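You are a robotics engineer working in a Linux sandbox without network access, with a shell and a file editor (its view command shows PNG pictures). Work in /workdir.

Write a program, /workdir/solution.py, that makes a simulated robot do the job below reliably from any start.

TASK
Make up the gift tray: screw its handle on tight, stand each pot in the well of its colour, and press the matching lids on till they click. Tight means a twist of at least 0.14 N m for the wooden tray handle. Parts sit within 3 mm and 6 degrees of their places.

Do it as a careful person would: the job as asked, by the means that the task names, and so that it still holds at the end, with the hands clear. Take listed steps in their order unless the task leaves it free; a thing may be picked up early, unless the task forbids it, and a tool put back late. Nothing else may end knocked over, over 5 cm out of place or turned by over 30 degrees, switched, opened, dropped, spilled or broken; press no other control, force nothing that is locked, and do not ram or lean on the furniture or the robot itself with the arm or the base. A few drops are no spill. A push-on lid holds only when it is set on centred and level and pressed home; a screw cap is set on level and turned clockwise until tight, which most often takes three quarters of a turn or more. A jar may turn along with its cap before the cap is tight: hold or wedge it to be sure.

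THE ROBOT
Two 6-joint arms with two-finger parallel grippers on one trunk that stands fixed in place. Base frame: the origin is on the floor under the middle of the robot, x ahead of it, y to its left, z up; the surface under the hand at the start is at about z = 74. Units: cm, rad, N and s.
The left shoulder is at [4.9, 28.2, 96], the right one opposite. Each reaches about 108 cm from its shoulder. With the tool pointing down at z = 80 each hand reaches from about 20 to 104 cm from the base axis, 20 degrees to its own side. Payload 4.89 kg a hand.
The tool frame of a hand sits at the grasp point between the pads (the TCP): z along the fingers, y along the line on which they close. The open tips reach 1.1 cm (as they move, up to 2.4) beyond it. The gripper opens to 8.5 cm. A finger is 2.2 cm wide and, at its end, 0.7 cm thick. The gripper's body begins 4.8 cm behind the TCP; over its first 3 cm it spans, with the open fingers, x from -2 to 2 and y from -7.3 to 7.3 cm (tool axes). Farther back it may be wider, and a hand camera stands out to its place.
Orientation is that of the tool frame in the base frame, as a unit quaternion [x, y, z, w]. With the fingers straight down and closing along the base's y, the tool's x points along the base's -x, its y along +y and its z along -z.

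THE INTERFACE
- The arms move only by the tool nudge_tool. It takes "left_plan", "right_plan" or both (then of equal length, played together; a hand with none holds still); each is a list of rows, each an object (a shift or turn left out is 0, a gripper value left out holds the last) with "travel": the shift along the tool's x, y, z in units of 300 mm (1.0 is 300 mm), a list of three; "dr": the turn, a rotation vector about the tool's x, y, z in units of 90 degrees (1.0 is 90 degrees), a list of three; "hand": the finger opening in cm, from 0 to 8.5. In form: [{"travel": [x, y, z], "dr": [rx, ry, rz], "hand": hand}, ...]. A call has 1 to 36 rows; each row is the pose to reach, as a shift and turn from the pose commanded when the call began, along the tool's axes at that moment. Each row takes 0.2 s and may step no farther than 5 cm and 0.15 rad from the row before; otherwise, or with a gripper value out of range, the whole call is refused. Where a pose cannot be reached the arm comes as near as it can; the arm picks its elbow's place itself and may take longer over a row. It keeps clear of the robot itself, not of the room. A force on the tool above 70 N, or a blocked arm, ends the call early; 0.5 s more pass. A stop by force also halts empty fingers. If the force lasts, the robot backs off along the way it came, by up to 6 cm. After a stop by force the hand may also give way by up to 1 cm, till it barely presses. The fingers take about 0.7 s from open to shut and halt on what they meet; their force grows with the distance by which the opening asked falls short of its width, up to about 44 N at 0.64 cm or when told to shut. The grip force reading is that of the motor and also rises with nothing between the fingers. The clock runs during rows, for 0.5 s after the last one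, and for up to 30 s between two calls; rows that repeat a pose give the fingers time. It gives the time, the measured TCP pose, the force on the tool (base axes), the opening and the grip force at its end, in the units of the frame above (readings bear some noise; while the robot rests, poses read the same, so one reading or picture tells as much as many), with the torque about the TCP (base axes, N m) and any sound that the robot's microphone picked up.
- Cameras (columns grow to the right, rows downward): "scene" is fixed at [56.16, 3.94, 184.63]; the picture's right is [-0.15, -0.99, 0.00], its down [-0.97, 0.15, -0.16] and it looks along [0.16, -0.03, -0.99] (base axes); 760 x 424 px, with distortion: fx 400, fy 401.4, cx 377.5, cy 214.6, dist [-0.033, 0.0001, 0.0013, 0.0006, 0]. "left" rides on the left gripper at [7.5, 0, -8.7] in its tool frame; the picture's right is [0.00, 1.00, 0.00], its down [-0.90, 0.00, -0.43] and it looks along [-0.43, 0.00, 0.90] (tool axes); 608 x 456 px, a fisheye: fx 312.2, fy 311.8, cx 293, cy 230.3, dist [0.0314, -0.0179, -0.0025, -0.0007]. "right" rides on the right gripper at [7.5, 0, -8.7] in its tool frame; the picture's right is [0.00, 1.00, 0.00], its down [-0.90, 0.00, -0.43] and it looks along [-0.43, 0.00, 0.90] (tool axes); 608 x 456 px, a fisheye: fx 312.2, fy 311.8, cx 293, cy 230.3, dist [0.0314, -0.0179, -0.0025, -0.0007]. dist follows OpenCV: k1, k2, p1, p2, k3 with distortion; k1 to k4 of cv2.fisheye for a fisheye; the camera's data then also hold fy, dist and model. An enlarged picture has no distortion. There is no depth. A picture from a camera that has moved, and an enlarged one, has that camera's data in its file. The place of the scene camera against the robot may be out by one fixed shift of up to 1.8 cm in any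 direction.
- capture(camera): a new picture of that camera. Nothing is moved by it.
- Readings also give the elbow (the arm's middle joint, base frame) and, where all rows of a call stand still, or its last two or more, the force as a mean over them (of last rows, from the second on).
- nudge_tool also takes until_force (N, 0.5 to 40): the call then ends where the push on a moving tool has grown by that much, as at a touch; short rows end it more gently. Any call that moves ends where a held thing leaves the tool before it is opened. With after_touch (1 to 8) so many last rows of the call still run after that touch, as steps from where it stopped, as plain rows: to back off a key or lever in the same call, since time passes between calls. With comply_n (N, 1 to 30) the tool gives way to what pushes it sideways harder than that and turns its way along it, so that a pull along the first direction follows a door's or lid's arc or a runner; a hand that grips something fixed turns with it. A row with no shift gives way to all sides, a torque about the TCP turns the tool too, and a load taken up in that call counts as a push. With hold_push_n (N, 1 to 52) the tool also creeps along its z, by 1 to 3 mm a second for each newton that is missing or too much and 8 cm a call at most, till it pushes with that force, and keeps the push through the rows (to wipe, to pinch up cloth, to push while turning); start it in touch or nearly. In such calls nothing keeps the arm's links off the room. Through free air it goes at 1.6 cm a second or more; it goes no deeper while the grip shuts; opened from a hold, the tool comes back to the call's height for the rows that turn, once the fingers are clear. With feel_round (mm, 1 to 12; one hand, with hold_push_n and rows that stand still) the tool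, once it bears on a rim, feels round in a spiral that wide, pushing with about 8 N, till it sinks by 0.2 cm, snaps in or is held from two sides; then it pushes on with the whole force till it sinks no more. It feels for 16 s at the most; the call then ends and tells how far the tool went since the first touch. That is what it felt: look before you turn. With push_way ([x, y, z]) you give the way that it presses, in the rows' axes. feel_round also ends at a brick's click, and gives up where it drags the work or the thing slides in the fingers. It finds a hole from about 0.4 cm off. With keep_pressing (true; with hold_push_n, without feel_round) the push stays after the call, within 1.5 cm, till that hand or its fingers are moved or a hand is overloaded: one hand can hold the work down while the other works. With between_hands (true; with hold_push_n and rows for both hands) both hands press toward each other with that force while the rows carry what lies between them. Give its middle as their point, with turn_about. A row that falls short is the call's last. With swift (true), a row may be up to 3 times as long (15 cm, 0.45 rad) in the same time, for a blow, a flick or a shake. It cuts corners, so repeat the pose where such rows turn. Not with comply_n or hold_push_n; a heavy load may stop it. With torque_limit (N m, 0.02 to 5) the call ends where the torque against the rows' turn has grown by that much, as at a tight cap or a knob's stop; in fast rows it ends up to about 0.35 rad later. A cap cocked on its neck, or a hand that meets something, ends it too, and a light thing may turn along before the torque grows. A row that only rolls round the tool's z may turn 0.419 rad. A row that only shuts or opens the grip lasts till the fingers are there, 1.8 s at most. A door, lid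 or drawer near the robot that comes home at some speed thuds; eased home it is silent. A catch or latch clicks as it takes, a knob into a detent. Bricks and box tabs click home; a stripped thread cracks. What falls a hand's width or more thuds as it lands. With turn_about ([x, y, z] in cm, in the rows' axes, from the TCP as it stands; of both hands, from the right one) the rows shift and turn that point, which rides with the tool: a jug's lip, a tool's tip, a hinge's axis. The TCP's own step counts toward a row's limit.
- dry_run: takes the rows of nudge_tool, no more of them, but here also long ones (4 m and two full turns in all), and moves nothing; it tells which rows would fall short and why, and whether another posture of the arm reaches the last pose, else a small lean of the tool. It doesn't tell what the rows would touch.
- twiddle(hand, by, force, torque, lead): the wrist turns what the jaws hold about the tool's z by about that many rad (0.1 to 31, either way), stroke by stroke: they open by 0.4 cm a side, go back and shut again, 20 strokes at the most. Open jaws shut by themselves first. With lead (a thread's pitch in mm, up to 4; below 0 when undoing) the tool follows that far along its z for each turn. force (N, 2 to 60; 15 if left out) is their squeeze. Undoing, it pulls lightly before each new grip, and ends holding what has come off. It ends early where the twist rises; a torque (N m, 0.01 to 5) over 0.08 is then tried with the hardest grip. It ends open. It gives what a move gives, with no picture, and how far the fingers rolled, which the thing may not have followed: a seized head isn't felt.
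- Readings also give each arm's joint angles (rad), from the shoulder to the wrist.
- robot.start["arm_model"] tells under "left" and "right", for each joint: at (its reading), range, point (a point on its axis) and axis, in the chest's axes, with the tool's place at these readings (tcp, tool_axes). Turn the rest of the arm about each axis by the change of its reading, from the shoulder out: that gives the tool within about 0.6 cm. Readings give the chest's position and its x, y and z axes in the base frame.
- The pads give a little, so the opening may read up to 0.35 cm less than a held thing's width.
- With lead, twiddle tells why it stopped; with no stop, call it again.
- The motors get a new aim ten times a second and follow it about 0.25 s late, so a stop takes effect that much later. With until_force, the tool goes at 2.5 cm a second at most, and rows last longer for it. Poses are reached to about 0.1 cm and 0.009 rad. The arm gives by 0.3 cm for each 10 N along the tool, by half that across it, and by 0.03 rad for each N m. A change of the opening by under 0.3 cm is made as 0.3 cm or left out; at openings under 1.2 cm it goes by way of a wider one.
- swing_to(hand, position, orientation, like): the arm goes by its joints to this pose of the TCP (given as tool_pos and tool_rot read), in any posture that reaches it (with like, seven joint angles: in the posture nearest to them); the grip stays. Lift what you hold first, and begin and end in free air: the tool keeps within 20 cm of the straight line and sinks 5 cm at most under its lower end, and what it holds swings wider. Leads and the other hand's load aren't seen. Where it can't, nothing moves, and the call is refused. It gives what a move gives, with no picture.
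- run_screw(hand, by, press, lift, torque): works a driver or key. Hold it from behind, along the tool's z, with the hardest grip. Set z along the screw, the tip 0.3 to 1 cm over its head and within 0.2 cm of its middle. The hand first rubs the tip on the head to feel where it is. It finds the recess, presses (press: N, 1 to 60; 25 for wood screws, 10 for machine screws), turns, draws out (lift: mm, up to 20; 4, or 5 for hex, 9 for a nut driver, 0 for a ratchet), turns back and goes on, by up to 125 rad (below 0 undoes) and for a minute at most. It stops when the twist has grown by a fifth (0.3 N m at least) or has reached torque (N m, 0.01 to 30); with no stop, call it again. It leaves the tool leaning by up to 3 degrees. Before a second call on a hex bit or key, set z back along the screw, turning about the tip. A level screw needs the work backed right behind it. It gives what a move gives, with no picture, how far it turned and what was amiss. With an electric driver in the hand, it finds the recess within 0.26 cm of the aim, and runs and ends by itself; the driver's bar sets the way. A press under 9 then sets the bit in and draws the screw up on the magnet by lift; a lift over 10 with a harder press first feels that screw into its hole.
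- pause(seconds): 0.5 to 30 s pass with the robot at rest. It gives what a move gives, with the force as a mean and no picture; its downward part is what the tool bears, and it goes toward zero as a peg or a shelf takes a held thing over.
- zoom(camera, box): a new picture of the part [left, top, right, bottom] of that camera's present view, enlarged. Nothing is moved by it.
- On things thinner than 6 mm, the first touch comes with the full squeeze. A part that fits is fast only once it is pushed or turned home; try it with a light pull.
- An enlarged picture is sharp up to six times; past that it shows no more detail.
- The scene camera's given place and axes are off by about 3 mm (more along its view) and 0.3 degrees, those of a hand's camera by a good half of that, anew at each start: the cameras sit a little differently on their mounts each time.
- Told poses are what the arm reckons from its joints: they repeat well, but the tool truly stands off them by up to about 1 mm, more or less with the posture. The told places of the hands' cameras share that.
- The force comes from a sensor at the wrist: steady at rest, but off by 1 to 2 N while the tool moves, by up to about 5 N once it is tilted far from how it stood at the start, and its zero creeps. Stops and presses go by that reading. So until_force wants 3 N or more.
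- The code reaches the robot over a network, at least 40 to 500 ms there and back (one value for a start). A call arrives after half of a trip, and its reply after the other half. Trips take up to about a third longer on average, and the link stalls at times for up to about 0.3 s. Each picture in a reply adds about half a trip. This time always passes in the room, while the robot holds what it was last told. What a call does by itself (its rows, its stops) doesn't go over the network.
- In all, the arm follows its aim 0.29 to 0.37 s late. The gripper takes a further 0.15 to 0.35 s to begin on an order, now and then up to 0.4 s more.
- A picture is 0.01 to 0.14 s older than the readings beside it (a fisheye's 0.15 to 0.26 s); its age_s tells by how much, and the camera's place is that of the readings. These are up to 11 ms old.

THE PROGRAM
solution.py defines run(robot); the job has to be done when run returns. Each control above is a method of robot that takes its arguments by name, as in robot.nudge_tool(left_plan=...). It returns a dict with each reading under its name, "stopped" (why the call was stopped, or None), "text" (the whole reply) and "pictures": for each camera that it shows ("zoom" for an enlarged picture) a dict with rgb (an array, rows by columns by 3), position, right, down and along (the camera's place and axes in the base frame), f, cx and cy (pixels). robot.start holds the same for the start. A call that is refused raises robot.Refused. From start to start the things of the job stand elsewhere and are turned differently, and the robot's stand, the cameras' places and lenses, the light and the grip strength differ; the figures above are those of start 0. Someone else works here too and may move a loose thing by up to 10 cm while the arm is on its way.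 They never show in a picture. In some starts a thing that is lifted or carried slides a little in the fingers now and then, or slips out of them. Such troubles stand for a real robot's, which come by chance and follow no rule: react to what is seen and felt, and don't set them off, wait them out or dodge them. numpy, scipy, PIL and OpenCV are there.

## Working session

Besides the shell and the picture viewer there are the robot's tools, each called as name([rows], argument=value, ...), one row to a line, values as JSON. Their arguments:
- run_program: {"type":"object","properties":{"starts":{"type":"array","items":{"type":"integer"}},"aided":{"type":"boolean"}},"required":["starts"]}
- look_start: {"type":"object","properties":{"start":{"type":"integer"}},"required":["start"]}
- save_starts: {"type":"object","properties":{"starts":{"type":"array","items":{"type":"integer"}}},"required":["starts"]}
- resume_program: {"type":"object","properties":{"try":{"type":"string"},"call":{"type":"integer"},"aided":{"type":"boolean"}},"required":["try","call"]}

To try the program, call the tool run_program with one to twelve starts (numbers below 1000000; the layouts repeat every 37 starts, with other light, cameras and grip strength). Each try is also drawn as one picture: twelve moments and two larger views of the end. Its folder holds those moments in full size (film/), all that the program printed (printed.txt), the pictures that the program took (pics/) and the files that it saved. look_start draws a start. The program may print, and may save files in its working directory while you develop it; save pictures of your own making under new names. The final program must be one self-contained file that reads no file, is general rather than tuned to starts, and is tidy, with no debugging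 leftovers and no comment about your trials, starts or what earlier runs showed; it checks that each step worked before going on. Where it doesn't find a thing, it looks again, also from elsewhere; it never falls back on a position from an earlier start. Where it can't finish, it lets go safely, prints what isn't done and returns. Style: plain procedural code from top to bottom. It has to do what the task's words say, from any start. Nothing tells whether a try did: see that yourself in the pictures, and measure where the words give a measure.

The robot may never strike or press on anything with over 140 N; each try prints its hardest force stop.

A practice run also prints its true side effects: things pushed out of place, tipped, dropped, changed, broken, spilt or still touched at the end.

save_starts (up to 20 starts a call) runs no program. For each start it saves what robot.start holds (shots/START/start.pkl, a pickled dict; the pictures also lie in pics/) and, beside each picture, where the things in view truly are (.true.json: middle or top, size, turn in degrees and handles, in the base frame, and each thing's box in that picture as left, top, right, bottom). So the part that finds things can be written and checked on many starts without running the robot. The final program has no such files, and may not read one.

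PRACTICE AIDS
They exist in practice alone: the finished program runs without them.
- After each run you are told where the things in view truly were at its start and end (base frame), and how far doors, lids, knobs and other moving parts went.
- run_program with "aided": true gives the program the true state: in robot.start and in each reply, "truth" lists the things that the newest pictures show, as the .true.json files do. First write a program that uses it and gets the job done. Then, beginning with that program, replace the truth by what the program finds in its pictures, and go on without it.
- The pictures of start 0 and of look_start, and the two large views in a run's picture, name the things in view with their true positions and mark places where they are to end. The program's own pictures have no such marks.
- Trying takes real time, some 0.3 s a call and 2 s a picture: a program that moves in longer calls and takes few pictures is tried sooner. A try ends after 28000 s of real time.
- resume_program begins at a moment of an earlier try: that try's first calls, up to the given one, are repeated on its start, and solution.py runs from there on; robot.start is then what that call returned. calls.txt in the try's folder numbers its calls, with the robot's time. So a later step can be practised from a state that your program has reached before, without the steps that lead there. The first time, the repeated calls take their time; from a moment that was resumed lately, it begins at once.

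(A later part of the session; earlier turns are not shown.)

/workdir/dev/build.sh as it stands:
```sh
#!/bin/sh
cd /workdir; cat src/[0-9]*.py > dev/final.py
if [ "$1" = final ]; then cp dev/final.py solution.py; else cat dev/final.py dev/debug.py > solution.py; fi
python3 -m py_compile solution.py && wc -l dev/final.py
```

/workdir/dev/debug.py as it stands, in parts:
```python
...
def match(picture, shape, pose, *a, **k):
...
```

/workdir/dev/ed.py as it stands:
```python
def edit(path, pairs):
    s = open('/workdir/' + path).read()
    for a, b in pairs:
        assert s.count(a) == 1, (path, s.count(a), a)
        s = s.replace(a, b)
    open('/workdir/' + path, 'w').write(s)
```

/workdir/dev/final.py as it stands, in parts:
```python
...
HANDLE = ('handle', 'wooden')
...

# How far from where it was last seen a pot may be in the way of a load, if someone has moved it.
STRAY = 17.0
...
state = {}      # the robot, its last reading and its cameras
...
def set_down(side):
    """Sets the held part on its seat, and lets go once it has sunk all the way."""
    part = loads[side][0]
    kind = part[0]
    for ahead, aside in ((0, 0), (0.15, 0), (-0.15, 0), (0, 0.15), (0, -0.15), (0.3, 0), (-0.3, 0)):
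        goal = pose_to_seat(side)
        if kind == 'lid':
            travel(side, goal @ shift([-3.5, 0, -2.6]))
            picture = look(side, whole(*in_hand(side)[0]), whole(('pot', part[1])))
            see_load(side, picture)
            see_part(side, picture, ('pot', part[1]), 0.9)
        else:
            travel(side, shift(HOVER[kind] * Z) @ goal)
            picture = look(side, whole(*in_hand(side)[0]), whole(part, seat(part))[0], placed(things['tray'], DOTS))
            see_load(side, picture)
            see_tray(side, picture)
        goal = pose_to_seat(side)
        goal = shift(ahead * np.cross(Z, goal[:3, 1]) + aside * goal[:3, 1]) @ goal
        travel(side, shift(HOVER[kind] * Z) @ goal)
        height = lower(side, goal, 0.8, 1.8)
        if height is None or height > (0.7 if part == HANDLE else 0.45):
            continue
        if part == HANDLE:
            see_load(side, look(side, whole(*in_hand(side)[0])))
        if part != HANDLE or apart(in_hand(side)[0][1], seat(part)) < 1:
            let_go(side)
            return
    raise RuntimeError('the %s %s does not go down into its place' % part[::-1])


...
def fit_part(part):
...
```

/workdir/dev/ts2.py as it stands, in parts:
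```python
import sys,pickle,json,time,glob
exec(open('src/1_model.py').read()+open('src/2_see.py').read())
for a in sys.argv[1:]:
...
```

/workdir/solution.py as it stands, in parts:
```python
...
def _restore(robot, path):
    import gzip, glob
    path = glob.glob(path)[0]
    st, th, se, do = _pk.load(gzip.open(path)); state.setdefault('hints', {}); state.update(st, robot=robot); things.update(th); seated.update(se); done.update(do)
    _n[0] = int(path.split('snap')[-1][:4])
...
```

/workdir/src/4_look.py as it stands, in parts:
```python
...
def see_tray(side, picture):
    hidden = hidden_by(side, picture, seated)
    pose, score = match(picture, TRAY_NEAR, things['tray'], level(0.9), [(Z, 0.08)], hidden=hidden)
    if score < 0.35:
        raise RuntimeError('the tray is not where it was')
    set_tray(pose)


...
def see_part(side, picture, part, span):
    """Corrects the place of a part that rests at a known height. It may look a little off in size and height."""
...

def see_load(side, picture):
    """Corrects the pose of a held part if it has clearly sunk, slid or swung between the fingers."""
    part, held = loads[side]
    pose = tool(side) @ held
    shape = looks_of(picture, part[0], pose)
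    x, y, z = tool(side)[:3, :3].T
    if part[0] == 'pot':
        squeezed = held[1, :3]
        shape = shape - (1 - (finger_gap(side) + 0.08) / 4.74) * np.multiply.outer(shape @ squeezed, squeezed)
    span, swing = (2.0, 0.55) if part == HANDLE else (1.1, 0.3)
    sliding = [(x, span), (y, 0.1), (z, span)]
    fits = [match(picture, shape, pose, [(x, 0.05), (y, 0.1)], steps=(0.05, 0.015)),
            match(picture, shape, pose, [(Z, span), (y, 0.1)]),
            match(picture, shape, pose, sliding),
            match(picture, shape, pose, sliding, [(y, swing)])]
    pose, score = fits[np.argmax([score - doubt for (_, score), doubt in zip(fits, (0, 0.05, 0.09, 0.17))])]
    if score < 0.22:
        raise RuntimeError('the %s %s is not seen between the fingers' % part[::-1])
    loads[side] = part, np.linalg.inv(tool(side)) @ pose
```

run_program(starts=[300,30,241,229], aided=true)

```text
start 300: the program ran to its end; ended at 399 s after 137 calls; force stops 0; side effects: none; picture: runs/048_start300/film.png
truly, at the start (base frame, cm): wooden gift tray middle [84.2, 1.6, 75.7], turned -90.0 degrees; red band pot middle [66.0, 28.9, 76.1], turned -150.0 degrees; blue band pot middle [67.1, 16.6, 76.1], turned 128.0 degrees; yellow band pot middle [92.6, 21.1, 76.1], turned -52.0 degrees; purple band pot middle [74.2, 36.1, 76.1], turned 18.0 degrees; green band pot middle [83.7, 19.7, 76.1], turned -117.0 degrees; orange band pot middle [102.6, 26.9, 76.1], turned -66.0 degrees; white band pot middle [92.9, 34.4, 76.1], turned 141.0 degrees; black band pot middle [71.1, -17.3, 76.1], turned 148.0 degrees; red pot lid middle [64.0, -30.6, 74.6], turned 139.0 degrees; blue pot lid middle [92.7, -20.8, 74.6], turned -170.0 degrees; yellow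 pot lid middle [80.9, -21.7, 74.6], turned 50.0 degrees; purple pot lid middle [85.2, -32.9, 74.6], turned 101.0 degrees; green pot lid middle [63.9, -6.2, 74.6], turned 110.0 degrees; orange pot lid middle [62.3, -17.0, 74.6], turned -105.0 degrees; white pot lid middle [97.7, -36.9, 74.6], turned 86.0 degrees
truly, at the end (base frame, cm): wooden gift tray middle [84.4, 1.7, 75.7], turned -90.0 degrees; red band pot middle [66.0, 28.9, 76.1], turned -150.0 degrees; blue band pot middle [67.1, 16.6, 76.1], turned 128.0 degrees; yellow band pot middle [92.6, 21.1, 76.1], turned -52.0 degrees; purple band pot middle [74.2, 36.1, 76.1], turned 18.0 degrees; green band pot middle [83.7, 19.7, 76.1], turned -117.0 degrees; orange band pot middle [102.6, 26.9, 76.1], turned -66.0 degrees; white band pot middle [92.9, 34.4, 76.1], turned 141.0 degrees; black band pot middle [71.1, -17.3, 76.1], turned 148.0 degrees; red pot lid middle [64.0, -30.6, 74.6], turned 139.0 degrees; blue pot lid middle [92.7, -20.8, 74.6], turned -170.0 degrees; yellow pot lid middle [80.9, -21.7, 74.6], turned 50.0 degrees; purple pot lid middle [85.2, -32.9, 74.6], turned 101.0 degrees; green pot lid middle [63.9, -6.2, 74.6], turned 110.0 degrees; orange pot lid middle [62.3, -17.0, 74.6], turned -105.0 degrees; white pot lid middle [97.7, -36.9, 74.6], turned 86.0 degrees
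stopped after the handle

start 30: the program ran to its end; ended at 616 s after 260 calls; force stops 0; side effects: none; picture: runs/048_start30/film.png
truly, at the start (base frame, cm): wooden gift tray middle [81.6, -2.5, 75.7], turned -95.0 degrees; red band pot middle [73.6, 25.7, 76.1], turned -129.0 degrees; blue band pot middle [64.0, 18.2, 76.1], turned 174.0 degrees; yellow band pot middle [85.6, 27.9, 76.1], turned -163.0 degrees; purple band pot middle [64.9, 31.4, 76.1], turned 55.0 degrees; green band pot middle [74.6, 35.4, 76.1], turned -46.0 degrees; orange band pot middle [88.6, 36.0, 76.1], turned -95.0 degrees; white band pot middle [85.0, 19.6, 76.1], turned 144.0 degrees; black band pot middle [73.8, 16.3, 76.1], turned -121.0 degrees; red pot lid middle [66.1, -22.4, 74.6], turned 63.0 degrees; blue pot lid middle [78.9, -21.3, 74.6], turned -73.0 degrees; yellow pot lid middle [75.1, -30.2, 74.6], turned -54.0 degrees; purple pot lid middle [85.7, -32.4, 74.6], turned 1.0 degrees; green pot lid middle [94.0, -30.2, 74.6], turned 43.0 degrees; orange pot lid middle [62.0, -9.8, 74.6], turned 31.0 degrees; white pot lid middle [64.4, -37.3, 74.6], turned 30.0 degrees
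truly, at the end (base frame, cm): wooden gift tray middle [81.3, -2.5, 75.7], turned -97.0 degrees; red band pot middle [73.6, 25.7, 76.1], turned -129.0 degrees; blue band pot middle [64.0, 18.2, 76.1], turned 174.0 degrees; yellow band pot middle [85.6, 27.9, 76.1], turned -163.0 degrees; purple band pot middle [64.9, 31.4, 76.1], turned 55.0 degrees; green band pot middle [74.6, 35.4, 76.1], turned -46.0 degrees; orange band pot middle [88.6, 36.0, 76.1], turned -95.0 degrees; white band pot middle [85.0, 19.6, 76.1], turned 144.0 degrees; black band pot middle [73.8, 16.3, 76.1], turned -121.0 degrees; red pot lid middle [66.1, -22.4, 74.6], turned 63.0 degrees; blue pot lid middle [78.9, -21.3, 74.6], turned -73.0 degrees; yellow pot lid middle [75.1, -30.2, 74.6], turned -54.0 degrees; purple pot lid middle [85.7, -32.4, 74.6], turned 1.0 degrees; green pot lid middle [94.0, -30.2, 74.6], turned 43.0 degrees; orange pot lid middle [62.0, -9.8, 74.6], turned 31.0 degrees; white pot lid middle [64.4, -37.3, 74.6], turned 30.0 degrees
Trouble: the wooden handle does not go down into its place
stopped after the handle

start 241: the program ran to its end; ended at 413 s after 144 calls; force stops 0; side effects: none; picture: runs/048_start241/film.png
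truly, at the start (base frame, cm): wooden gift tray middle [83.9, -11.1, 75.7], turned -94.0 degrees; red band pot middle [66.2, 26.3, 76.1], turned 131.0 degrees; blue band pot middle [64.6, 1.5, 76.1], turned -115.0 degrees; yellow band pot middle [93.6, 8.5, 76.1], turned -64.0 degrees; purple band pot middle [64.6, 18.6, 76.1], turned 97.0 degrees; green band pot middle [74.2, 20.6, 76.1], turned 69.0 degrees; orange band pot middle [87.8, 26.7, 76.1], turned -71.0 degrees; white band pot middle [80.7, 10.7, 76.1], turned 64.0 degrees; black band pot middle [72.1, 9.5, 76.1], turned 11.0 degrees; red pot lid middle [67.2, -39.0, 74.6], turned 56.0 degrees; blue pot lid middle [83.8, -32.2, 74.6], turned -177.0 degrees; yellow pot lid middle [64.6, -12.5, 74.6], turned -60.0 degrees; purple pot lid middle [93.2, -31.0, 74.6], turned 69.0 degrees; green pot lid middle [74.2, -30.6, 74.6], turned 175.0 degrees; orange pot lid middle [76.0, -38.9, 74.6], turned -177.0 degrees; white pot lid middle [73.4, -49.8, 74.6], turned 93.0 degrees
truly, at the end (base frame, cm): wooden gift tray middle [83.6, -11.3, 75.7], turned -97.0 degrees; red band pot middle [66.2, 26.3, 76.1], turned 131.0 degrees; blue band pot middle [64.6, 1.5, 76.1], turned -115.0 degrees; yellow band pot middle [93.6, 8.5, 76.1], turned -64.0 degrees; purple band pot middle [64.6, 18.6, 76.1], turned 97.0 degrees; green band pot middle [74.2, 20.6, 76.1], turned 69.0 degrees; orange band pot middle [87.8, 26.7, 76.1], turned -71.0 degrees; white band pot middle [80.7, 10.7, 76.1], turned 64.0 degrees; black band pot middle [72.1, 9.5, 76.1], turned 11.0 degrees; red pot lid middle [67.2, -39.0, 74.6], turned 56.0 degrees; blue pot lid middle [83.8, -32.2, 74.6], turned -177.0 degrees; yellow pot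 lid middle [64.6, -12.5, 74.6], turned -60.0 degrees; purple pot lid middle [93.2, -31.0, 74.6], turned 69.0 degrees; green pot lid middle [74.2, -30.6, 74.6], turned 175.0 degrees; orange pot lid middle [76.0, -38.9, 74.6], turned -177.0 degrees; white pot lid middle [73.4, -49.8, 74.6], turned 93.0 degrees
stopped after the handle

start 229: the program ran to its end; ended at 487 s after 177 calls; force stops 0; side effects: none; picture: runs/048_start229/film.png
truly, at the start (base frame, cm): wooden gift tray middle [73.0, -10.8, 75.7], turned -93.0 degrees; red band pot middle [92.8, 20.2, 76.1], turned -14.0 degrees; blue band pot middle [79.7, 25.8, 76.1], turned 135.0 degrees; yellow band pot middle [79.4, 6.5, 76.1], turned -75.0 degrees; purple band pot middle [71.0, 26.2, 76.1], turned 147.0 degrees; green band pot middle [72.6, 9.4, 76.1], turned -180.0 degrees; orange band pot middle [88.2, 10.1, 76.1], turned 3.0 degrees; white band pot middle [91.4, 0.4, 76.1], turned 7.0 degrees; black band pot middle [74.5, 17.3, 76.1], turned 174.0 degrees; red pot lid middle [66.8, -39.1, 74.6], turned -95.0 degrees; blue pot lid middle [91.4, -25.7, 74.6], turned -2.0 degrees; yellow pot lid middle [87.4, -33.0, 74.6], turned 88.0 degrees; purple pot lid middle [98.7, -40.9, 74.6], turned 86.0 degrees; green pot lid middle [78.2, -31.4, 74.6], turned 151.0 degrees; orange pot lid middle [66.1, -48.4, 74.6], turned -156.0 degrees; white pot lid middle [85.5, -41.1, 74.6], turned 146.0 degrees
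truly, at the end (base frame, cm): wooden gift tray middle [72.9, -10.8, 75.7], turned -93.0 degrees; red band pot middle [92.8, 20.2, 76.1], turned -14.0 degrees; blue band pot middle [79.7, 25.8, 76.1], turned 135.0 degrees; yellow band pot middle [79.4, 6.5, 76.1], turned -75.0 degrees; purple band pot middle [71.0, 26.2, 76.1], turned 147.0 degrees; green band pot middle [72.6, 9.4, 76.1], turned -180.0 degrees; orange band pot middle [88.2, 10.1, 76.1], turned 3.0 degrees; white band pot middle [91.4, 0.4, 76.1], turned 7.0 degrees; black band pot middle [74.5, 17.3, 76.1], turned 174.0 degrees; red pot lid middle [66.8, -39.1, 74.6], turned -95.0 degrees; blue pot lid middle [91.4, -25.7, 74.6], turned -2.0 degrees; yellow pot lid middle [87.4, -33.0, 74.6], turned 88.0 degrees; purple pot lid middle [98.7, -40.9, 74.6], turned 86.0 degrees; green pot lid middle [78.2, -31.4, 74.6], turned 151.0 degrees; orange pot lid middle [66.1, -48.4, 74.6], turned -156.0 degrees; white pot lid middle [85.5, -41.1, 74.6], turned 146.0 degrees
stopped after the handle
```

```bash
cd /workdir; cp old/solution_046.py solution.py; OMP_NUM_THREADS=1 python dev/calres.py 048 | cut -c1-90; python dev/sum.py 048; python - <<'E'
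import re,glob,numpy as np
v=np.array([[float(x) for x in m] for f in glob.glob('runs/048*/log.txt') for m in re.findall(r'[lr] (\d\.\d+) cm (\d\.\d+) rad',open(f).read())])
print(np.percentile(v,[50,75,90,99,100],axis=0).T)
E
sed -n '/^SET_DOWN/,/^TROUBLE/p' runs/048_start30/log.txt | grep -E "lower|see_tray|see_load|pause" | cut -c1-150 | head -50; grep -A8 "screw_tight/press" runs/048_start300/log.txt | cut -c1-150
```

```text
048_start229 l rot [-2  2  0] med 0.40 rms [0.3 0.8 0.5 0.3 0.4] last call 0.9 3.9 3.2 2.0
048_start229 r rot [0 1 2] med 0.49 rms [0.6 0.8 0.8 0.8 0.3] last call 0.9 1.0 2.9 1.9 1.
048_start241 l rot [ 2  3 -2] med 0.52 rms [0.8 0.6 0.7 0.7 0.7] last call 1.5 3.8 0.9 1.9
048_start241 r rot [-2 -1 -1] med 0.35 rms [0.4 0.4 0.5 0.5 0.4] last call 0.9 3.8 2.8 1.9
048_start30 l rot [-2  2 -2] med 0.36 rms [0.6 0.5 0.4 0.5 0.3] last call 0.9 0.9 2.9 1.9 
048_start30 r rot [ 2 -2 -1] med 0.22 rms [0.3 0.2 0.4 0.4 0.3] last call 0.9 3.9 2.9 1.9 
048_start300 l rot [ 0  2 -1] med 0.21 rms [0.3 0.3 0.3 0.3 0.3] last call 0.9 4.0 2.8 1.9
048_start300 r rot [ 0  3 -7] med 0.29 rms [0.3 0.3 0.5 0.4 0.4] last call 0.9 3.8 2.9 1.9
048_start229  | Hwoo:N:l-55?pur.. tw12.008 tw12.008 tw0.681 tw0.0
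048_start241  | Hwoo:r-55. tw12.008 tw12.008 tw2.827 tw0.017
048_start30  | Hwoo:r-55....... {#150 the wooden handle does not go down into its place} | Hwoo:r-65. tw12.008 tw12.008 tw1.431 tw0.0
048_start300  | Hwoo:r-55. tw12.008 tw12.008 tw2.199 tw0.0
[[0.01   0.02   0.04   0.0881 0.12  ]
 [0.     0.002  0.003  0.004  0.007 ]]
  pause #110 l 0.01 cm 0.000 rad F [0.9, 0.3, -0.2] r 0.01 cm 0.000 rad F [-2.9, 1.3, -1.3] 
  match #111 see_load score 0.40 [81.66, -2.59, 80.03] z[-0.001, 0.001, 1.0] moved [0.02, -0.09, 0.09] 0.1s
  match #111 see_load score 0.40 [81.61, -2.55, 80.05] z[-0.001, 0.001, 1.0] moved [-0.03, -0.06, 0.11] 0.1s
  match #111 see_load score 0.51 [81.97, -2.78, 79.78] z[-0.001, 0.001, 1.0] moved [0.32, -0.28, -0.16] 0.3s
  match #111 see_load score 0.58 [81.51, -2.45, 79.97] z[0.129, -0.081, 0.988] moved [-0.14, 0.04, 0.03] 2.2s
  match #111 see_tray score 0.62 [81.57, -2.39, 76.0] z[0.0, 0.0, 1.0] moved [-0.08, 0.03, 0.0] 0.1s
  #114 215.5 set_down/lower/follow right [80.26, -1.45, 86.8] F [-2.6, 1.6, 0.6] gap 3.08 24.2   stopped in row 8 (right hand): the force on the tool 
  pause #116 l 0.01 cm 0.000 rad F [0.9, 0.2, -0.2] r 0.02 cm 0.002 rad F [-3.2, 1.5, -0.6] 
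  match #117 see_load score 0.49 [81.62, -2.38, 79.94] z[0.0, 0.001, 1.0] moved [0.01, -0.0, 0.01] 0.0s
  match #117 see_load score 0.48 [81.6, -2.39, 79.96] z[0.0, 0.001, 1.0] moved [-0.01, -0.01, 0.03] 0.1s
  match #117 see_load score 0.48 [81.54, -2.33, 80.0] z[0.0, 0.001, 1.0] moved [-0.07, 0.04, 0.07] 0.2s
  match #117 see_load score 0.58 [81.14, -2.05, 80.14] z[0.133, -0.084, 0.988] moved [-0.47, 0.32, 0.21] 1.9s
  match #117 see_tray score 0.62 [81.58, -2.41, 76.0] z[0.0, 0.0, 1.0] moved [0.02, -0.02, 0.0] 0.1s
  #119 223.7 set_down/lower/follow right [80.05, -1.36, 86.84] F [-2.1, 2.3, 0.4] gap 3.08 23.7   stopped in row 7 (right hand): the force on the tool
  pause #122 l 0.01 cm 0.000 rad F [0.9, 0.1, -0.3] r 0.01 cm 0.000 rad F [-3.1, 2.2, -0.2] 
  match #123 see_load score 0.51 [81.57, -2.4, 79.96] z[-0.001, 0.001, 1.0] moved [-0.02, -0.01, -0.02] 0.0s
  match #123 see_load score 0.50 [81.58, -2.41, 79.96] z[-0.001, 0.001, 1.0] moved [-0.01, -0.01, -0.02] 0.0s
  match #123 see_load score 0.51 [81.51, -2.36, 79.99] z[-0.001, 0.001, 1.0] moved [-0.08, 0.04, 0.02] 0.1s
  match #123 see_load score 0.59 [81.1, -2.06, 80.15] z[0.131, -0.082, 0.988] moved [-0.49, 0.33, 0.18] 1.8s
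  match #123 see_tray score 0.61 [81.57, -2.41, 76.0] z[0.0, 0.0, 1.0] moved [-0.02, 0.0, 0.0] 0.1s
  #125 232.5 set_down/lower/follow right [80.35, -1.57, 86.77] F [-2.8, 1.5, 0.8] gap 3.08 24.1   stopped in row 7 (right hand): the force on the tool
  pause #128 l 0.01 cm 0.000 rad F [0.8, 0.2, -0.3] r 0.01 cm 0.000 rad F [-3.4, 1.4, -1.1] 
  match #129 see_load score 0.50 [81.69, -2.41, 79.99] z[-0.001, 0.002, 1.0] moved [0.02, 0.01, 0.01] 0.0s
  match #129 see_load score 0.49 [81.68, -2.4, 80.0] z[-0.001, 0.002, 1.0] moved [0.01, 0.01, 0.02] 0.1s
  match #129 see_load score 0.51 [81.61, -2.35, 80.05] z[-0.001, 0.002, 1.0] moved [-0.06, 0.06, 0.08] 0.2s
  match #129 see_load score 0.59 [81.26, -2.1, 80.18] z[0.126, -0.078, 0.989] moved [-0.41, 0.32, 0.2] 2.0s
  match #129 see_tray score 0.61 [81.57, -2.39, 76.0] z[0.0, 0.0, 1.0] moved [0.0, 0.02, 0.0] 0.1s
  #132 242.5 set_down/lower/follow right [80.29, -1.32, 86.82] F [-2.4, 1.5, 1.1] gap 3.08 23.8   stopped in row 7 (right hand): the force on the tool
  pause #135 l 0.00 cm 0.000 rad F [1.1, 0.2, -0.2] r 0.02 cm 0.000 rad F [-2.1, 1.0, -0.5] 
  match #136 see_load score 0.50 [81.56, -2.34, 79.91] z[-0.001, 0.002, 1.0] moved [-0.0, 0.03, -0.02] 0.0s
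  match #136 see_load score 0.50 [81.57, -2.35, 79.91] z[-0.001, 0.002, 1.0] moved [0.01, 0.02, -0.03] 0.1s
  match #136 see_load score 0.49 [81.54, -2.32, 79.92] z[-0.001, 0.002, 1.0] moved [-0.02, 0.05, -0.01] 0.2s
  match #136 see_load score 0.60 [81.14, -2.05, 80.08] z[0.122, -0.075, 0.99] moved [-0.42, 0.32, 0.14] 2.0s
  match #136 see_tray score 0.61 [81.57, -2.41, 76.0] z[0.0, 0.0, 1.0] moved [0.0, -0.02, 0.0] 0.1s
  #138 251.6 set_down/lower/follow right [80.11, -1.66, 86.81] F [-2.4, 1.1, 0.6] gap 3.08 24.1   stopped in row 8 (right hand): the force on the tool
  pause #141 l 0.01 cm 0.000 rad F [0.8, 0.3, -0.1] r 0.00 cm 0.000 rad F [-3.1, 1.2, -0.5] 
  match #142 see_load score 0.50 [81.52, -2.38, 79.98] z[-0.001, 0.001, 1.0] moved [-0.03, -0.03, -0.01] 0.0s
  match #142 see_load score 0.50 [81.53, -2.38, 79.98] z[-0.001, 0.001, 1.0] moved [-0.02, -0.03, -0.02] 0.1s
  match #142 see_load score 0.50 [81.48, -2.33, 80.02] z[-0.001, 0.001, 1.0] moved [-0.07, 0.02, 0.02] 0.2s
  match #142 see_load score 0.60 [81.04, -2.05, 80.18] z[0.135, -0.085, 0.987] moved [-0.51, 0.3, 0.19] 1.9s
  match #142 see_tray score 0.60 [81.53, -2.41, 76.0] z[0.0, 0.0, 1.0] moved [-0.03, 0.0, 0.0] 0.2s
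  #144 260.7 set_down/lower/follow right [79.97, -1.29, 86.85] F [-2.4, 1.6, 0.7] gap 3.08 24.2   stopped in row 7 (right hand): the force on the tool
  pause #147 l 0.01 cm 0.000 rad F [0.9, 0.5, -0.6] r 0.01 cm 0.000 rad F [-2.9, 1.4, -0.9] 
  match #148 see_load score 0.51 [81.53, -2.41, 80.02] z[-0.001, 0.001, 1.0] moved [0.01, -0.0, 0.01] 0.0s
  match #148 see_load score 0.51 [81.52, -2.41, 80.03] z[-0.001, 0.001, 1.0] moved [0.0, 0.0, 0.02] 0.1s
  match #148 see_load score 0.50 [81.5, -2.39, 80.03] z[-0.001, 0.001, 1.0] moved [-0.02, 0.02, 0.02] 0.2s
  match #148 see_load score 0.59 [81.1, -2.11, 80.21] z[0.119, -0.075, 0.99] moved [-0.42, 0.3, 0.2] 1.9s
  match #148 see_tray score 0.61 [81.53, -2.41, 76.0] z[0.0, 0.0, 1.0] moved [0.0, 0.0, 0.0] 0.1s
  #150 270.0 set_down/lower/follow right [80.51, -1.64, 86.76] F [-2.3, 1.6, 0.4] gap 3.08 24.6   stopped in row 8 (right hand): the force on the tool
  pause #230 l 0.00 cm 0.000 rad F [1.0, 0.4, -0.5] r 0.01 cm 0.003 rad F [-3.2, 1.1, -1.3] 
  #120 226.8 g/screw_tight/press right [79.93, -9.06, 78.58] F [-4.6, 0.0, 19.8] gap 0.0 11.7   
  #121 228.7 g/screw_tight/set_fingers left [39.97, 44.01, 112.17] F [-0.1, 0.5, -0.2] gap 5.44 0.0   
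  #122 233.8 screw_tight/travel/follow left [78.9, 6.77, 92.67] F [0.1, 0.7, 0.3] gap 5.44 0.1   
  #123 235.1 screw_tight/travel/follow left [84.4, 1.72, 90.15] F [-0.4, 0.6, 0.3] gap 5.44 0.0   
  #124 236.0 screw_tight/travel/follow left [84.29, 1.74, 90.11] F [0.4, 0.8, -0.8] gap 5.44 0.1   
  pause #125 l 0.02 cm 0.000 rad F [0.2, 0.4, -0.5] r 0.00 cm 0.000 rad F [-4.3, -0.4, 19.8] 
  match #126 see_tray score 0.62 [84.4, 1.67, 76.0] z[0.0, 0.0, 1.0] moved [0.1, 0.01, 0.0] 0.2s
  #127 238.2 g/screw_tight/follow left [84.36, 1.61, 90.18] F [0.5, 0.4, -0.1] gap 5.44 0.1   
  #128 240.9 screw_tight/lower/follow left [84.44, 1.68, 85.64] F [0.0, 0.7, -0.2] gap 5.44 0.0   
```

```bash
cd /workdir; cat > dev/swing.py <<'E'
import re,glob,numpy as np
rows=[]
for f in sorted(glob.glob('runs/0[2-4]*/log.txt')):
    L=open(f).read().splitlines(); part=None; fits=[]; cur=None; k=0
    for l in L:
        if l.startswith('PICK_UP'): part=re.findall(r"'(\w+)'",l)[0]; fits=[]; k=0
        if part!='handle': continue
        m=re.match(r'\s+match #\d+ see_load score (\S+) (\[.*?\]) z(\[.*?\]) moved (\[.*?\])',l)
        if m: fits.append((float(m[1]),np.array(eval(m[2])),np.array(eval(m[3]))))
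        if 'see_tray' in l and fits: cur=fits; fits=[]
        m=re.match(r'\s+#\d+ \S+ set_down/lower/follow \w+ (\[.*?\])',l)
        if m and cur:
            a,b=cur[0],cur[-1]; k+=1
            rows.append((f.split('/')[1],k,eval(m[1])[2]<86.3,b[0]-a[0],np.linalg.norm(b[2]-a[2]),np.linalg.norm((b[1]-a[1])[:2]),b[0]-cur[-2][0],a[0])); cur=None; fits=[]
ok=np.array([r[3:] for r in rows if r[2]]); print(len(rows),len(ok)); print('went down: gain, tilt, foot, gain over slide, rigid\n',np.round(np.percentile(ok,[10,50,75,90,97,100],axis=0),2).T)
for r in rows:
    if not r[2] or r[3]>0.07: print(r[0],r[1],'ok ' if r[2] else 'MISS','gain %.2f tilt %.2f foot %.2f over slide %.2f rigid %.2f'%r[3:])
E
python dev/swing.py
```

```text
105 81
went down: gain, tilt, foot, gain over slide, rigid
 [[-0.01  0.03  0.04  0.06  0.11  0.18]
 [ 0.    0.01  0.03  0.05  0.08  0.09]
 [ 0.04  0.1   0.15  0.26  0.43  0.61]
 [-0.01  0.    0.01  0.03  0.04  0.06]
 [ 0.52  0.56  0.59  0.61  0.63  0.64]]
025_start16 1 MISS gain 0.01 tilt 0.01 foot 0.06 over slide -0.01 rigid 0.54
025_start18 1 MISS gain 0.01 tilt 0.02 foot 0.08 over slide 0.00 rigid 0.58
025_start18 2 MISS gain 0.02 tilt 0.01 foot 0.17 over slide 0.02 rigid 0.59
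026_start42 1 ok  gain 0.12 tilt 0.08 foot 0.61 over slide 0.03 rigid 0.47
029_start53 1 ok  gain 0.08 tilt 0.02 foot 0.16 over slide 0.01 rigid 0.47
029_start54 1 MISS gain 0.06 tilt 0.01 foot 0.12 over slide 0.01 rigid 0.50
035_start63 1 ok  gain 0.18 tilt 0.04 foot 0.56 over slide 0.02 rigid 0.42
036_start126 1 ok  gain 0.10 tilt 0.02 foot 0.27 over slide 0.00 rigid 0.52
036_start126 1 MISS gain 0.02 tilt 0.03 foot 0.02 over slide 0.01 rigid 0.57
036_start126 2 MISS gain 0.00 tilt 0.01 foot 0.13 over slide -0.01 rigid 0.57
036_start126 3 MISS gain 0.03 tilt 0.08 foot 0.41 over slide -0.01 rigid 0.55
036_start126 4 MISS gain 0.05 tilt 0.01 foot 0.09 over slide 0.01 rigid 0.55
036_start126 1 MISS gain 0.08 tilt 0.01 foot 0.37 over slide -0.02 rigid 0.52
036_start126 2 MISS gain 0.04 tilt 0.03 foot 0.17 over slide 0.01 rigid 0.58
036_start126 3 MISS gain 0.00 tilt 0.01 foot 0.03 over slide 0.01 rigid 0.60
036_start126 4 MISS gain 0.01 tilt 0.01 foot 0.06 over slide 0.00 rigid 0.61
036_start126 5 MISS gain 0.01 tilt 0.04 foot 0.25 over slide 0.00 rigid 0.60
036_start126 6 MISS gain 0.02 tilt 0.01 foot 0.06 over slide 0.00 rigid 0.57
036_start55 1 ok  gain 0.08 tilt 0.02 foot 0.12 over slide 0.01 rigid 0.53
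044_start1 1 MISS gain 0.00 tilt 0.10 foot 0.04 over slide 0.00 rigid 0.58
044_start3 1 MISS gain 0.13 tilt 0.05 foot 0.50 over slide 0.05 rigid 0.46
044_start3 2 ok  gain 0.16 tilt 0.05 foot 0.48 over slide 0.06 rigid 0.42
048_start229 1 MISS gain 0.03 tilt 0.01 foot 0.29 over slide -0.02 rigid 0.55
048_start30 1 MISS gain 0.18 tilt 0.15 foot 0.21 over slide 0.07 rigid 0.40
048_start30 2 MISS gain 0.09 tilt 0.16 foot 0.58 over slide 0.10 rigid 0.49
048_start30 3 MISS gain 0.08 tilt 0.16 foot 0.58 over slide 0.08 rigid 0.51
048_start30 4 MISS gain 0.09 tilt 0.15 foot 0.53 over slide 0.08 rigid 0.50
048_start30 5 MISS gain 0.10 tilt 0.15 foot 0.51 over slide 0.11 rigid 0.50
048_start30 6 MISS gain 0.10 tilt 0.16 foot 0.58 over slide 0.10 rigid 0.50
048_start30 7 MISS gain 0.08 tilt 0.14 foot 0.52 over slide 0.09 rigid 0.51
```

```bash
cd /workdir; python - <<'E'
import sys; sys.path.insert(0,'dev')
from ed import edit
edit('src/1_model.py',[("""# How far from where it was last seen""","""# The tries to set a part down: how far ahead and aside to aim, and the caution in believing that it has slid.
TRIES = [(0, 0, 1), (0.15, 0, 1), (-0.15, 0, 1),
         (0, 0, 0.35), (0, 0.15, 0.35), (0, -0.15, 0.35), (0.3, 0, 0.35), (-0.3, 0, 0.35)]

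# How far from where it was last seen""")])
edit('src/4_look.py',[("def see_load(side, picture):","def see_load(side, picture, caution=1):"),
("""    pose, score = fits[np.argmax([score - doubt for (_, score), doubt in zip(fits, (0, 0.05, 0.09, 0.17))])]
""","""    pose, score = fits[np.argmax([score for _, score in fits] - caution * np.array([0, 0.05, 0.09, 0.17]))]
""")])
edit('src/5_job.py',[("    for ahead, aside in ((0, 0), (0.15, 0), (-0.15, 0), (0, 0.15), (0, -0.15), (0.3, 0), (-0.3, 0)):","    for ahead, aside, caution in TRIES:"),
("""            see_load(side, picture)
            see_part(""","""            see_load(side, picture, caution)
            see_part("""),
("""            see_load(side, picture)
            see_tray(""","""            see_load(side, picture, caution)
            see_tray(""")])
E
sh dev/build.sh; awk 'length>120' dev/final.py; ls runs/048_start30 | grep snap; cp runs/048_start30/$(ls runs/048_start30 | grep snap | head -1) tmp/; cat >> solution.py <<E

def run(robot):
    _restore(robot, '/workdir/tmp/$(ls runs/048_start30 | grep snap | head -1)'); state.update(reading=robot.start)
    fit_part(HANDLE)
E
```

```text
1425 dev/final.py
snap0092_handle_wooden.gz
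snap0214_handle_wooden.gz
```

resume_program(try="048_start30", call=92)

```text
start 30: the program ran to its end; ended at 457 s after 91 calls; force stops 0; side effects: none; picture: runs/049_start30/film.png
truly, at the start (base frame, cm): wooden gift tray middle [81.6, -2.5, 75.7], turned -95.0 degrees; red band pot middle [73.6, 25.7, 76.1], turned -129.0 degrees; blue band pot middle [64.0, 18.2, 76.1], turned 174.0 degrees; yellow band pot middle [85.6, 27.9, 76.1], turned -163.0 degrees; purple band pot middle [64.9, 31.4, 76.1], turned 55.0 degrees; green band pot middle [74.6, 35.4, 76.1], turned -46.0 degrees; orange band pot middle [88.6, 36.0, 76.1], turned -95.0 degrees; white band pot middle [85.0, 19.6, 76.1], turned 144.0 degrees; black band pot middle [73.8, 16.3, 76.1], turned -121.0 degrees; red pot lid middle [66.1, -22.4, 74.6], turned 63.0 degrees; blue pot lid middle [78.9, -21.3, 74.6], turned -73.0 degrees; yellow pot lid middle [75.1, -30.2, 74.6], turned -54.0 degrees; purple pot lid middle [85.7, -32.4, 74.6], turned 1.0 degrees; green pot lid middle [94.0, -30.2, 74.6], turned 43.0 degrees; orange pot lid middle [62.0, -9.8, 74.6], turned 31.0 degrees; white pot lid middle [64.4, -37.3, 74.6], turned 30.0 degrees
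truly, at the end (base frame, cm): wooden gift tray middle [81.7, -2.8, 75.7], turned -96.0 degrees; red band pot middle [73.6, 25.7, 76.1], turned -129.0 degrees; blue band pot middle [64.0, 18.2, 76.1], turned 174.0 degrees; yellow band pot middle [85.6, 27.9, 76.1], turned -163.0 degrees; purple band pot middle [64.9, 31.4, 76.1], turned 55.0 degrees; green band pot middle [74.6, 35.4, 76.1], turned -46.0 degrees; orange band pot middle [88.6, 36.0, 76.1], turned -95.0 degrees; white band pot middle [85.0, 19.6, 76.1], turned 144.0 degrees; black band pot middle [73.8, 16.3, 76.1], turned -121.0 degrees; red pot lid middle [66.1, -22.4, 74.6], turned 63.0 degrees; blue pot lid middle [78.9, -21.3, 74.6], turned -73.0 degrees; yellow pot lid middle [75.1, -30.2, 74.6], turned -54.0 degrees; purple pot lid middle [85.7, -32.4, 74.6], turned 1.0 degrees; green pot lid middle [94.0, -30.2, 74.6], turned 43.0 degrees; orange pot lid middle [62.0, -9.8, 74.6], turned 31.0 degrees; white pot lid middle [64.4, -37.3, 74.6], turned 30.0 degrees
```

```bash
cd /workdir; cp old/solution_046.py solution.py; python dev/sum.py 049; sed -n '/^SET_DOWN/,/^SCREW/p' runs/049_start30/log.txt | grep -E "lower|see_load|check_seat" | cut -c1-130 | tail -22
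```

```text
049_start30  | Hwoo:r-55........ tw12.008 tw12.008 tw1.466 tw0.017
  match #133 see_load score 0.51 [81.39, -2.47, 80.03] z[0.061, -0.021, 0.998] moved [-0.14, 0.09, 0.01] 2.0s
  #135 238.0 set_down/lower/follow right [80.07, -1.31, 86.69] F [-2.9, 1.9, 0.4] gap 3.08 24.5   stopped in row 7 (right hand): t
  match #139 see_load score 0.48 [81.62, -2.37, 80.08] z[-0.003, -0.001, 1.0] moved [0.02, 0.05, -0.01] 0.0s
  match #139 see_load score 0.48 [81.62, -2.37, 80.06] z[-0.003, -0.001, 1.0] moved [0.02, 0.04, -0.03] 0.1s
  match #139 see_load score 0.51 [81.68, -2.41, 80.03] z[-0.003, -0.001, 1.0] moved [0.08, 0.01, -0.06] 0.2s
  match #139 see_load score 0.50 [81.48, -2.26, 80.1] z[0.075, -0.043, 0.996] moved [-0.12, 0.16, 0.01] 1.9s
  #141 247.1 set_down/lower/follow right [79.89, -1.54, 86.69] F [-2.6, 1.3, 0.9] gap 3.08 24.2   stopped in row 7 (right hand): t
  match #145 see_load score 0.48 [81.61, -2.4, 80.06] z[-0.002, -0.003, 1.0] moved [0.0, -0.02, 0.01] 0.0s
  match #145 see_load score 0.48 [81.6, -2.4, 80.06] z[-0.002, -0.003, 1.0] moved [-0.01, -0.01, 0.02] 0.0s
  match #145 see_load score 0.48 [81.62, -2.41, 80.05] z[-0.002, -0.003, 1.0] moved [0.01, -0.02, 0.0] 0.1s
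  match #145 see_load score 0.48 [81.59, -2.41, 80.05] z[0.009, -0.009, 1.0] moved [-0.02, -0.02, 0.01] 1.8s
  #147 256.0 set_down/lower/follow right [79.75, -1.23, 86.71] F [-2.3, 2.1, 1.0] gap 3.08 24.9   stopped in row 7 (right hand): t
  match #151 see_load score 0.48 [81.52, -2.48, 80.13] z[0.004, 0.006, 1.0] moved [0.01, -0.03, 0.03] 0.0s
  match #151 see_load score 0.49 [81.5, -2.47, 80.12] z[0.004, 0.006, 1.0] moved [-0.01, -0.02, 0.02] 0.1s
  match #151 see_load score 0.49 [81.47, -2.45, 80.15] z[0.004, 0.006, 1.0] moved [-0.04, 0.0, 0.05] 0.2s
  match #151 see_load score 0.52 [81.28, -2.36, 80.2] z[0.067, -0.028, 0.997] moved [-0.23, 0.09, 0.1] 2.0s
  #153 265.9 set_down/lower/follow right [80.25, -1.57, 85.79] F [-2.6, 2.3, 0.7] gap 3.08 23.7   stopped in row 12 (right hand): 
  match #155 see_load score 0.52 [81.84, -2.55, 76.39] z[0.001, 0.004, 1.0] moved [0.01, 0.07, -0.04] 0.0s
  match #155 see_load score 0.49 [81.86, -2.56, 76.33] z[0.001, 0.004, 1.0] moved [0.03, 0.06, -0.1] 0.1s
  match #155 see_load score 0.50 [81.94, -2.59, 76.32] z[0.001, 0.004, 1.0] moved [0.11, 0.03, -0.11] 0.1s
  match #155 see_load score 0.53 [81.62, -2.43, 76.44] z[0.065, -0.03, 0.997] moved [-0.21, 0.19, 0.0] 1.7s
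  match #159 check_seat score 0.57 [81.75, -2.53, 76.33] z[0.0, 0.0, 1.0] moved [0.18, -0.12, 0.33] 0.1s
```

```bash
cd /workdir; sh dev/build.sh final; cmp solution.py dev/final.py && cp solution.py old/solution_050.py; rm -rf old/src_v9; cp -r src old/src_v9; diff old/solution_039.py solution.py
```

```text
1425 dev/final.py
59a60,66
> # The tries to set a part down: how far ahead and aside to aim, and the caution in believing that it has slid.
> TRIES = [(0, 0, 1), (0.15, 0, 1), (-0.15, 0, 1),
>          (0, 0, 0.35), (0, 0.15, 0.35), (0, -0.15, 0.35), (0.3, 0, 0.35), (-0.3, 0, 0.35)]
> 
> # How far from where it was last seen a pot may be in the way of a load, if someone has moved it.
> STRAY = 17.0
> 
63c70
< # The least score at which a part counts as found, from high above and from near by.
---
> # The least score at which a part counts as found, from high above and from near by, and as still in its place.
65a73
> STILL_SCORE = 0.18
753c761
<     points, skip, height, pace = hand_points(finger_gap(side)), [], 7, 3
---
>     points, skip, height, pace = hand_points(finger_gap(side)), [], 7.0, 3
774a783,786
>     heights = np.full(len(path), height)
>     if side in loads and apart(start, goal) > 3:
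>         for pose in state['unsure']:
>             heights[:-1][apart(path[:-1], pose) < STRAY] = LENGTH['pot'] + OVERHEAD
776c788
<     needed = path[:, 2, 3] + lift_needed(path, points, skip, height, margins[:, None])
---
>     needed = path[:, 2, 3] + lift_needed(path, points, skip, heights[:, None], margins[:, None])
804c816,817
<     goal = shift([36, 46 * SIDES[side], 102]) @ DOWN
---
>     """Takes a hand out of the way, to where its camera has the table in view."""
>     goal = shift([40, 44 * SIDES[side], 112]) @ turn(Z, -0.6 * SIDES[side]) @ turn(Y, -0.65) @ DOWN
821a835,836
>     """An enlarged picture. It is older than the camera's told place, so the arm first has to come to rest."""
>     act('pause', seconds=0.5)
888c903
<     if len(fit.fun) < 50 or np.median(abs(fit.fun)) > 1.5:
---
>     if len(fit.fun) < 50 or np.median(abs(fit.fun)) > 1.5 or abs(fit.fun[:6]).max() > 5:
990c1005,1021
< def see_load(side, picture):
---
> def shows_in_place(picture, part):
>     kind, colour = part
>     middles = middle_of(kind, things[part]) + 0.15 * np.mgrid[-10:11, -10:11, :1].reshape(3, -1).T
>     axes = np.tile(things[part][:3, 2], (len(middles), 1))
>     return likeness(picture, tint_of(picture['side'], colour), kind, middles, axes, 0.15).max() > STILL_SCORE
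> 
> 
> def unsure_pots(side):
>     """The poses of the loose pots that the other hand's camera does not show there. A load passes high near them."""
>     pots = [part for part in PARTS if part[0] == 'pot' and part not in seated and part != loads[side][0]]
>     if not pots:
>         return []
>     picture = look(other(side), *map(whole, pots))
>     return [things[pot] for pot in pots if not shows_in_place(picture, pot)]
> 
> 
> def see_load(side, picture, caution=1):
1005c1036
<     pose, score = fits[np.argmax([score - doubt for (_, score), doubt in zip(fits, (0, 0.05, 0.09, 0.17))])]
---
>     pose, score = fits[np.argmax([score for _, score in fits] - caution * np.array([0, 0.05, 0.09, 0.17]))]
1128a1160
>     state['unsure'] = unsure_pots(side)
1174c1206
<     for ahead, aside in ((0, 0), (0.15, 0), (-0.15, 0), (0, 0.15), (0, -0.15), (0.3, 0), (-0.3, 0)):
---
>     for ahead, aside, caution in TRIES:
1179c1211
<             see_load(side, picture)
---
>             see_load(side, picture, caution)
1184c1216
<             see_load(side, picture)
---
>             see_load(side, picture, caution)
1363c1395
<                  random=np.random.default_rng(0), offset={side: ORIGIN for side in SIDES},
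---
>                  unsure=[], random=np.random.default_rng(0), offset={side: ORIGIN for side in SIDES},
```

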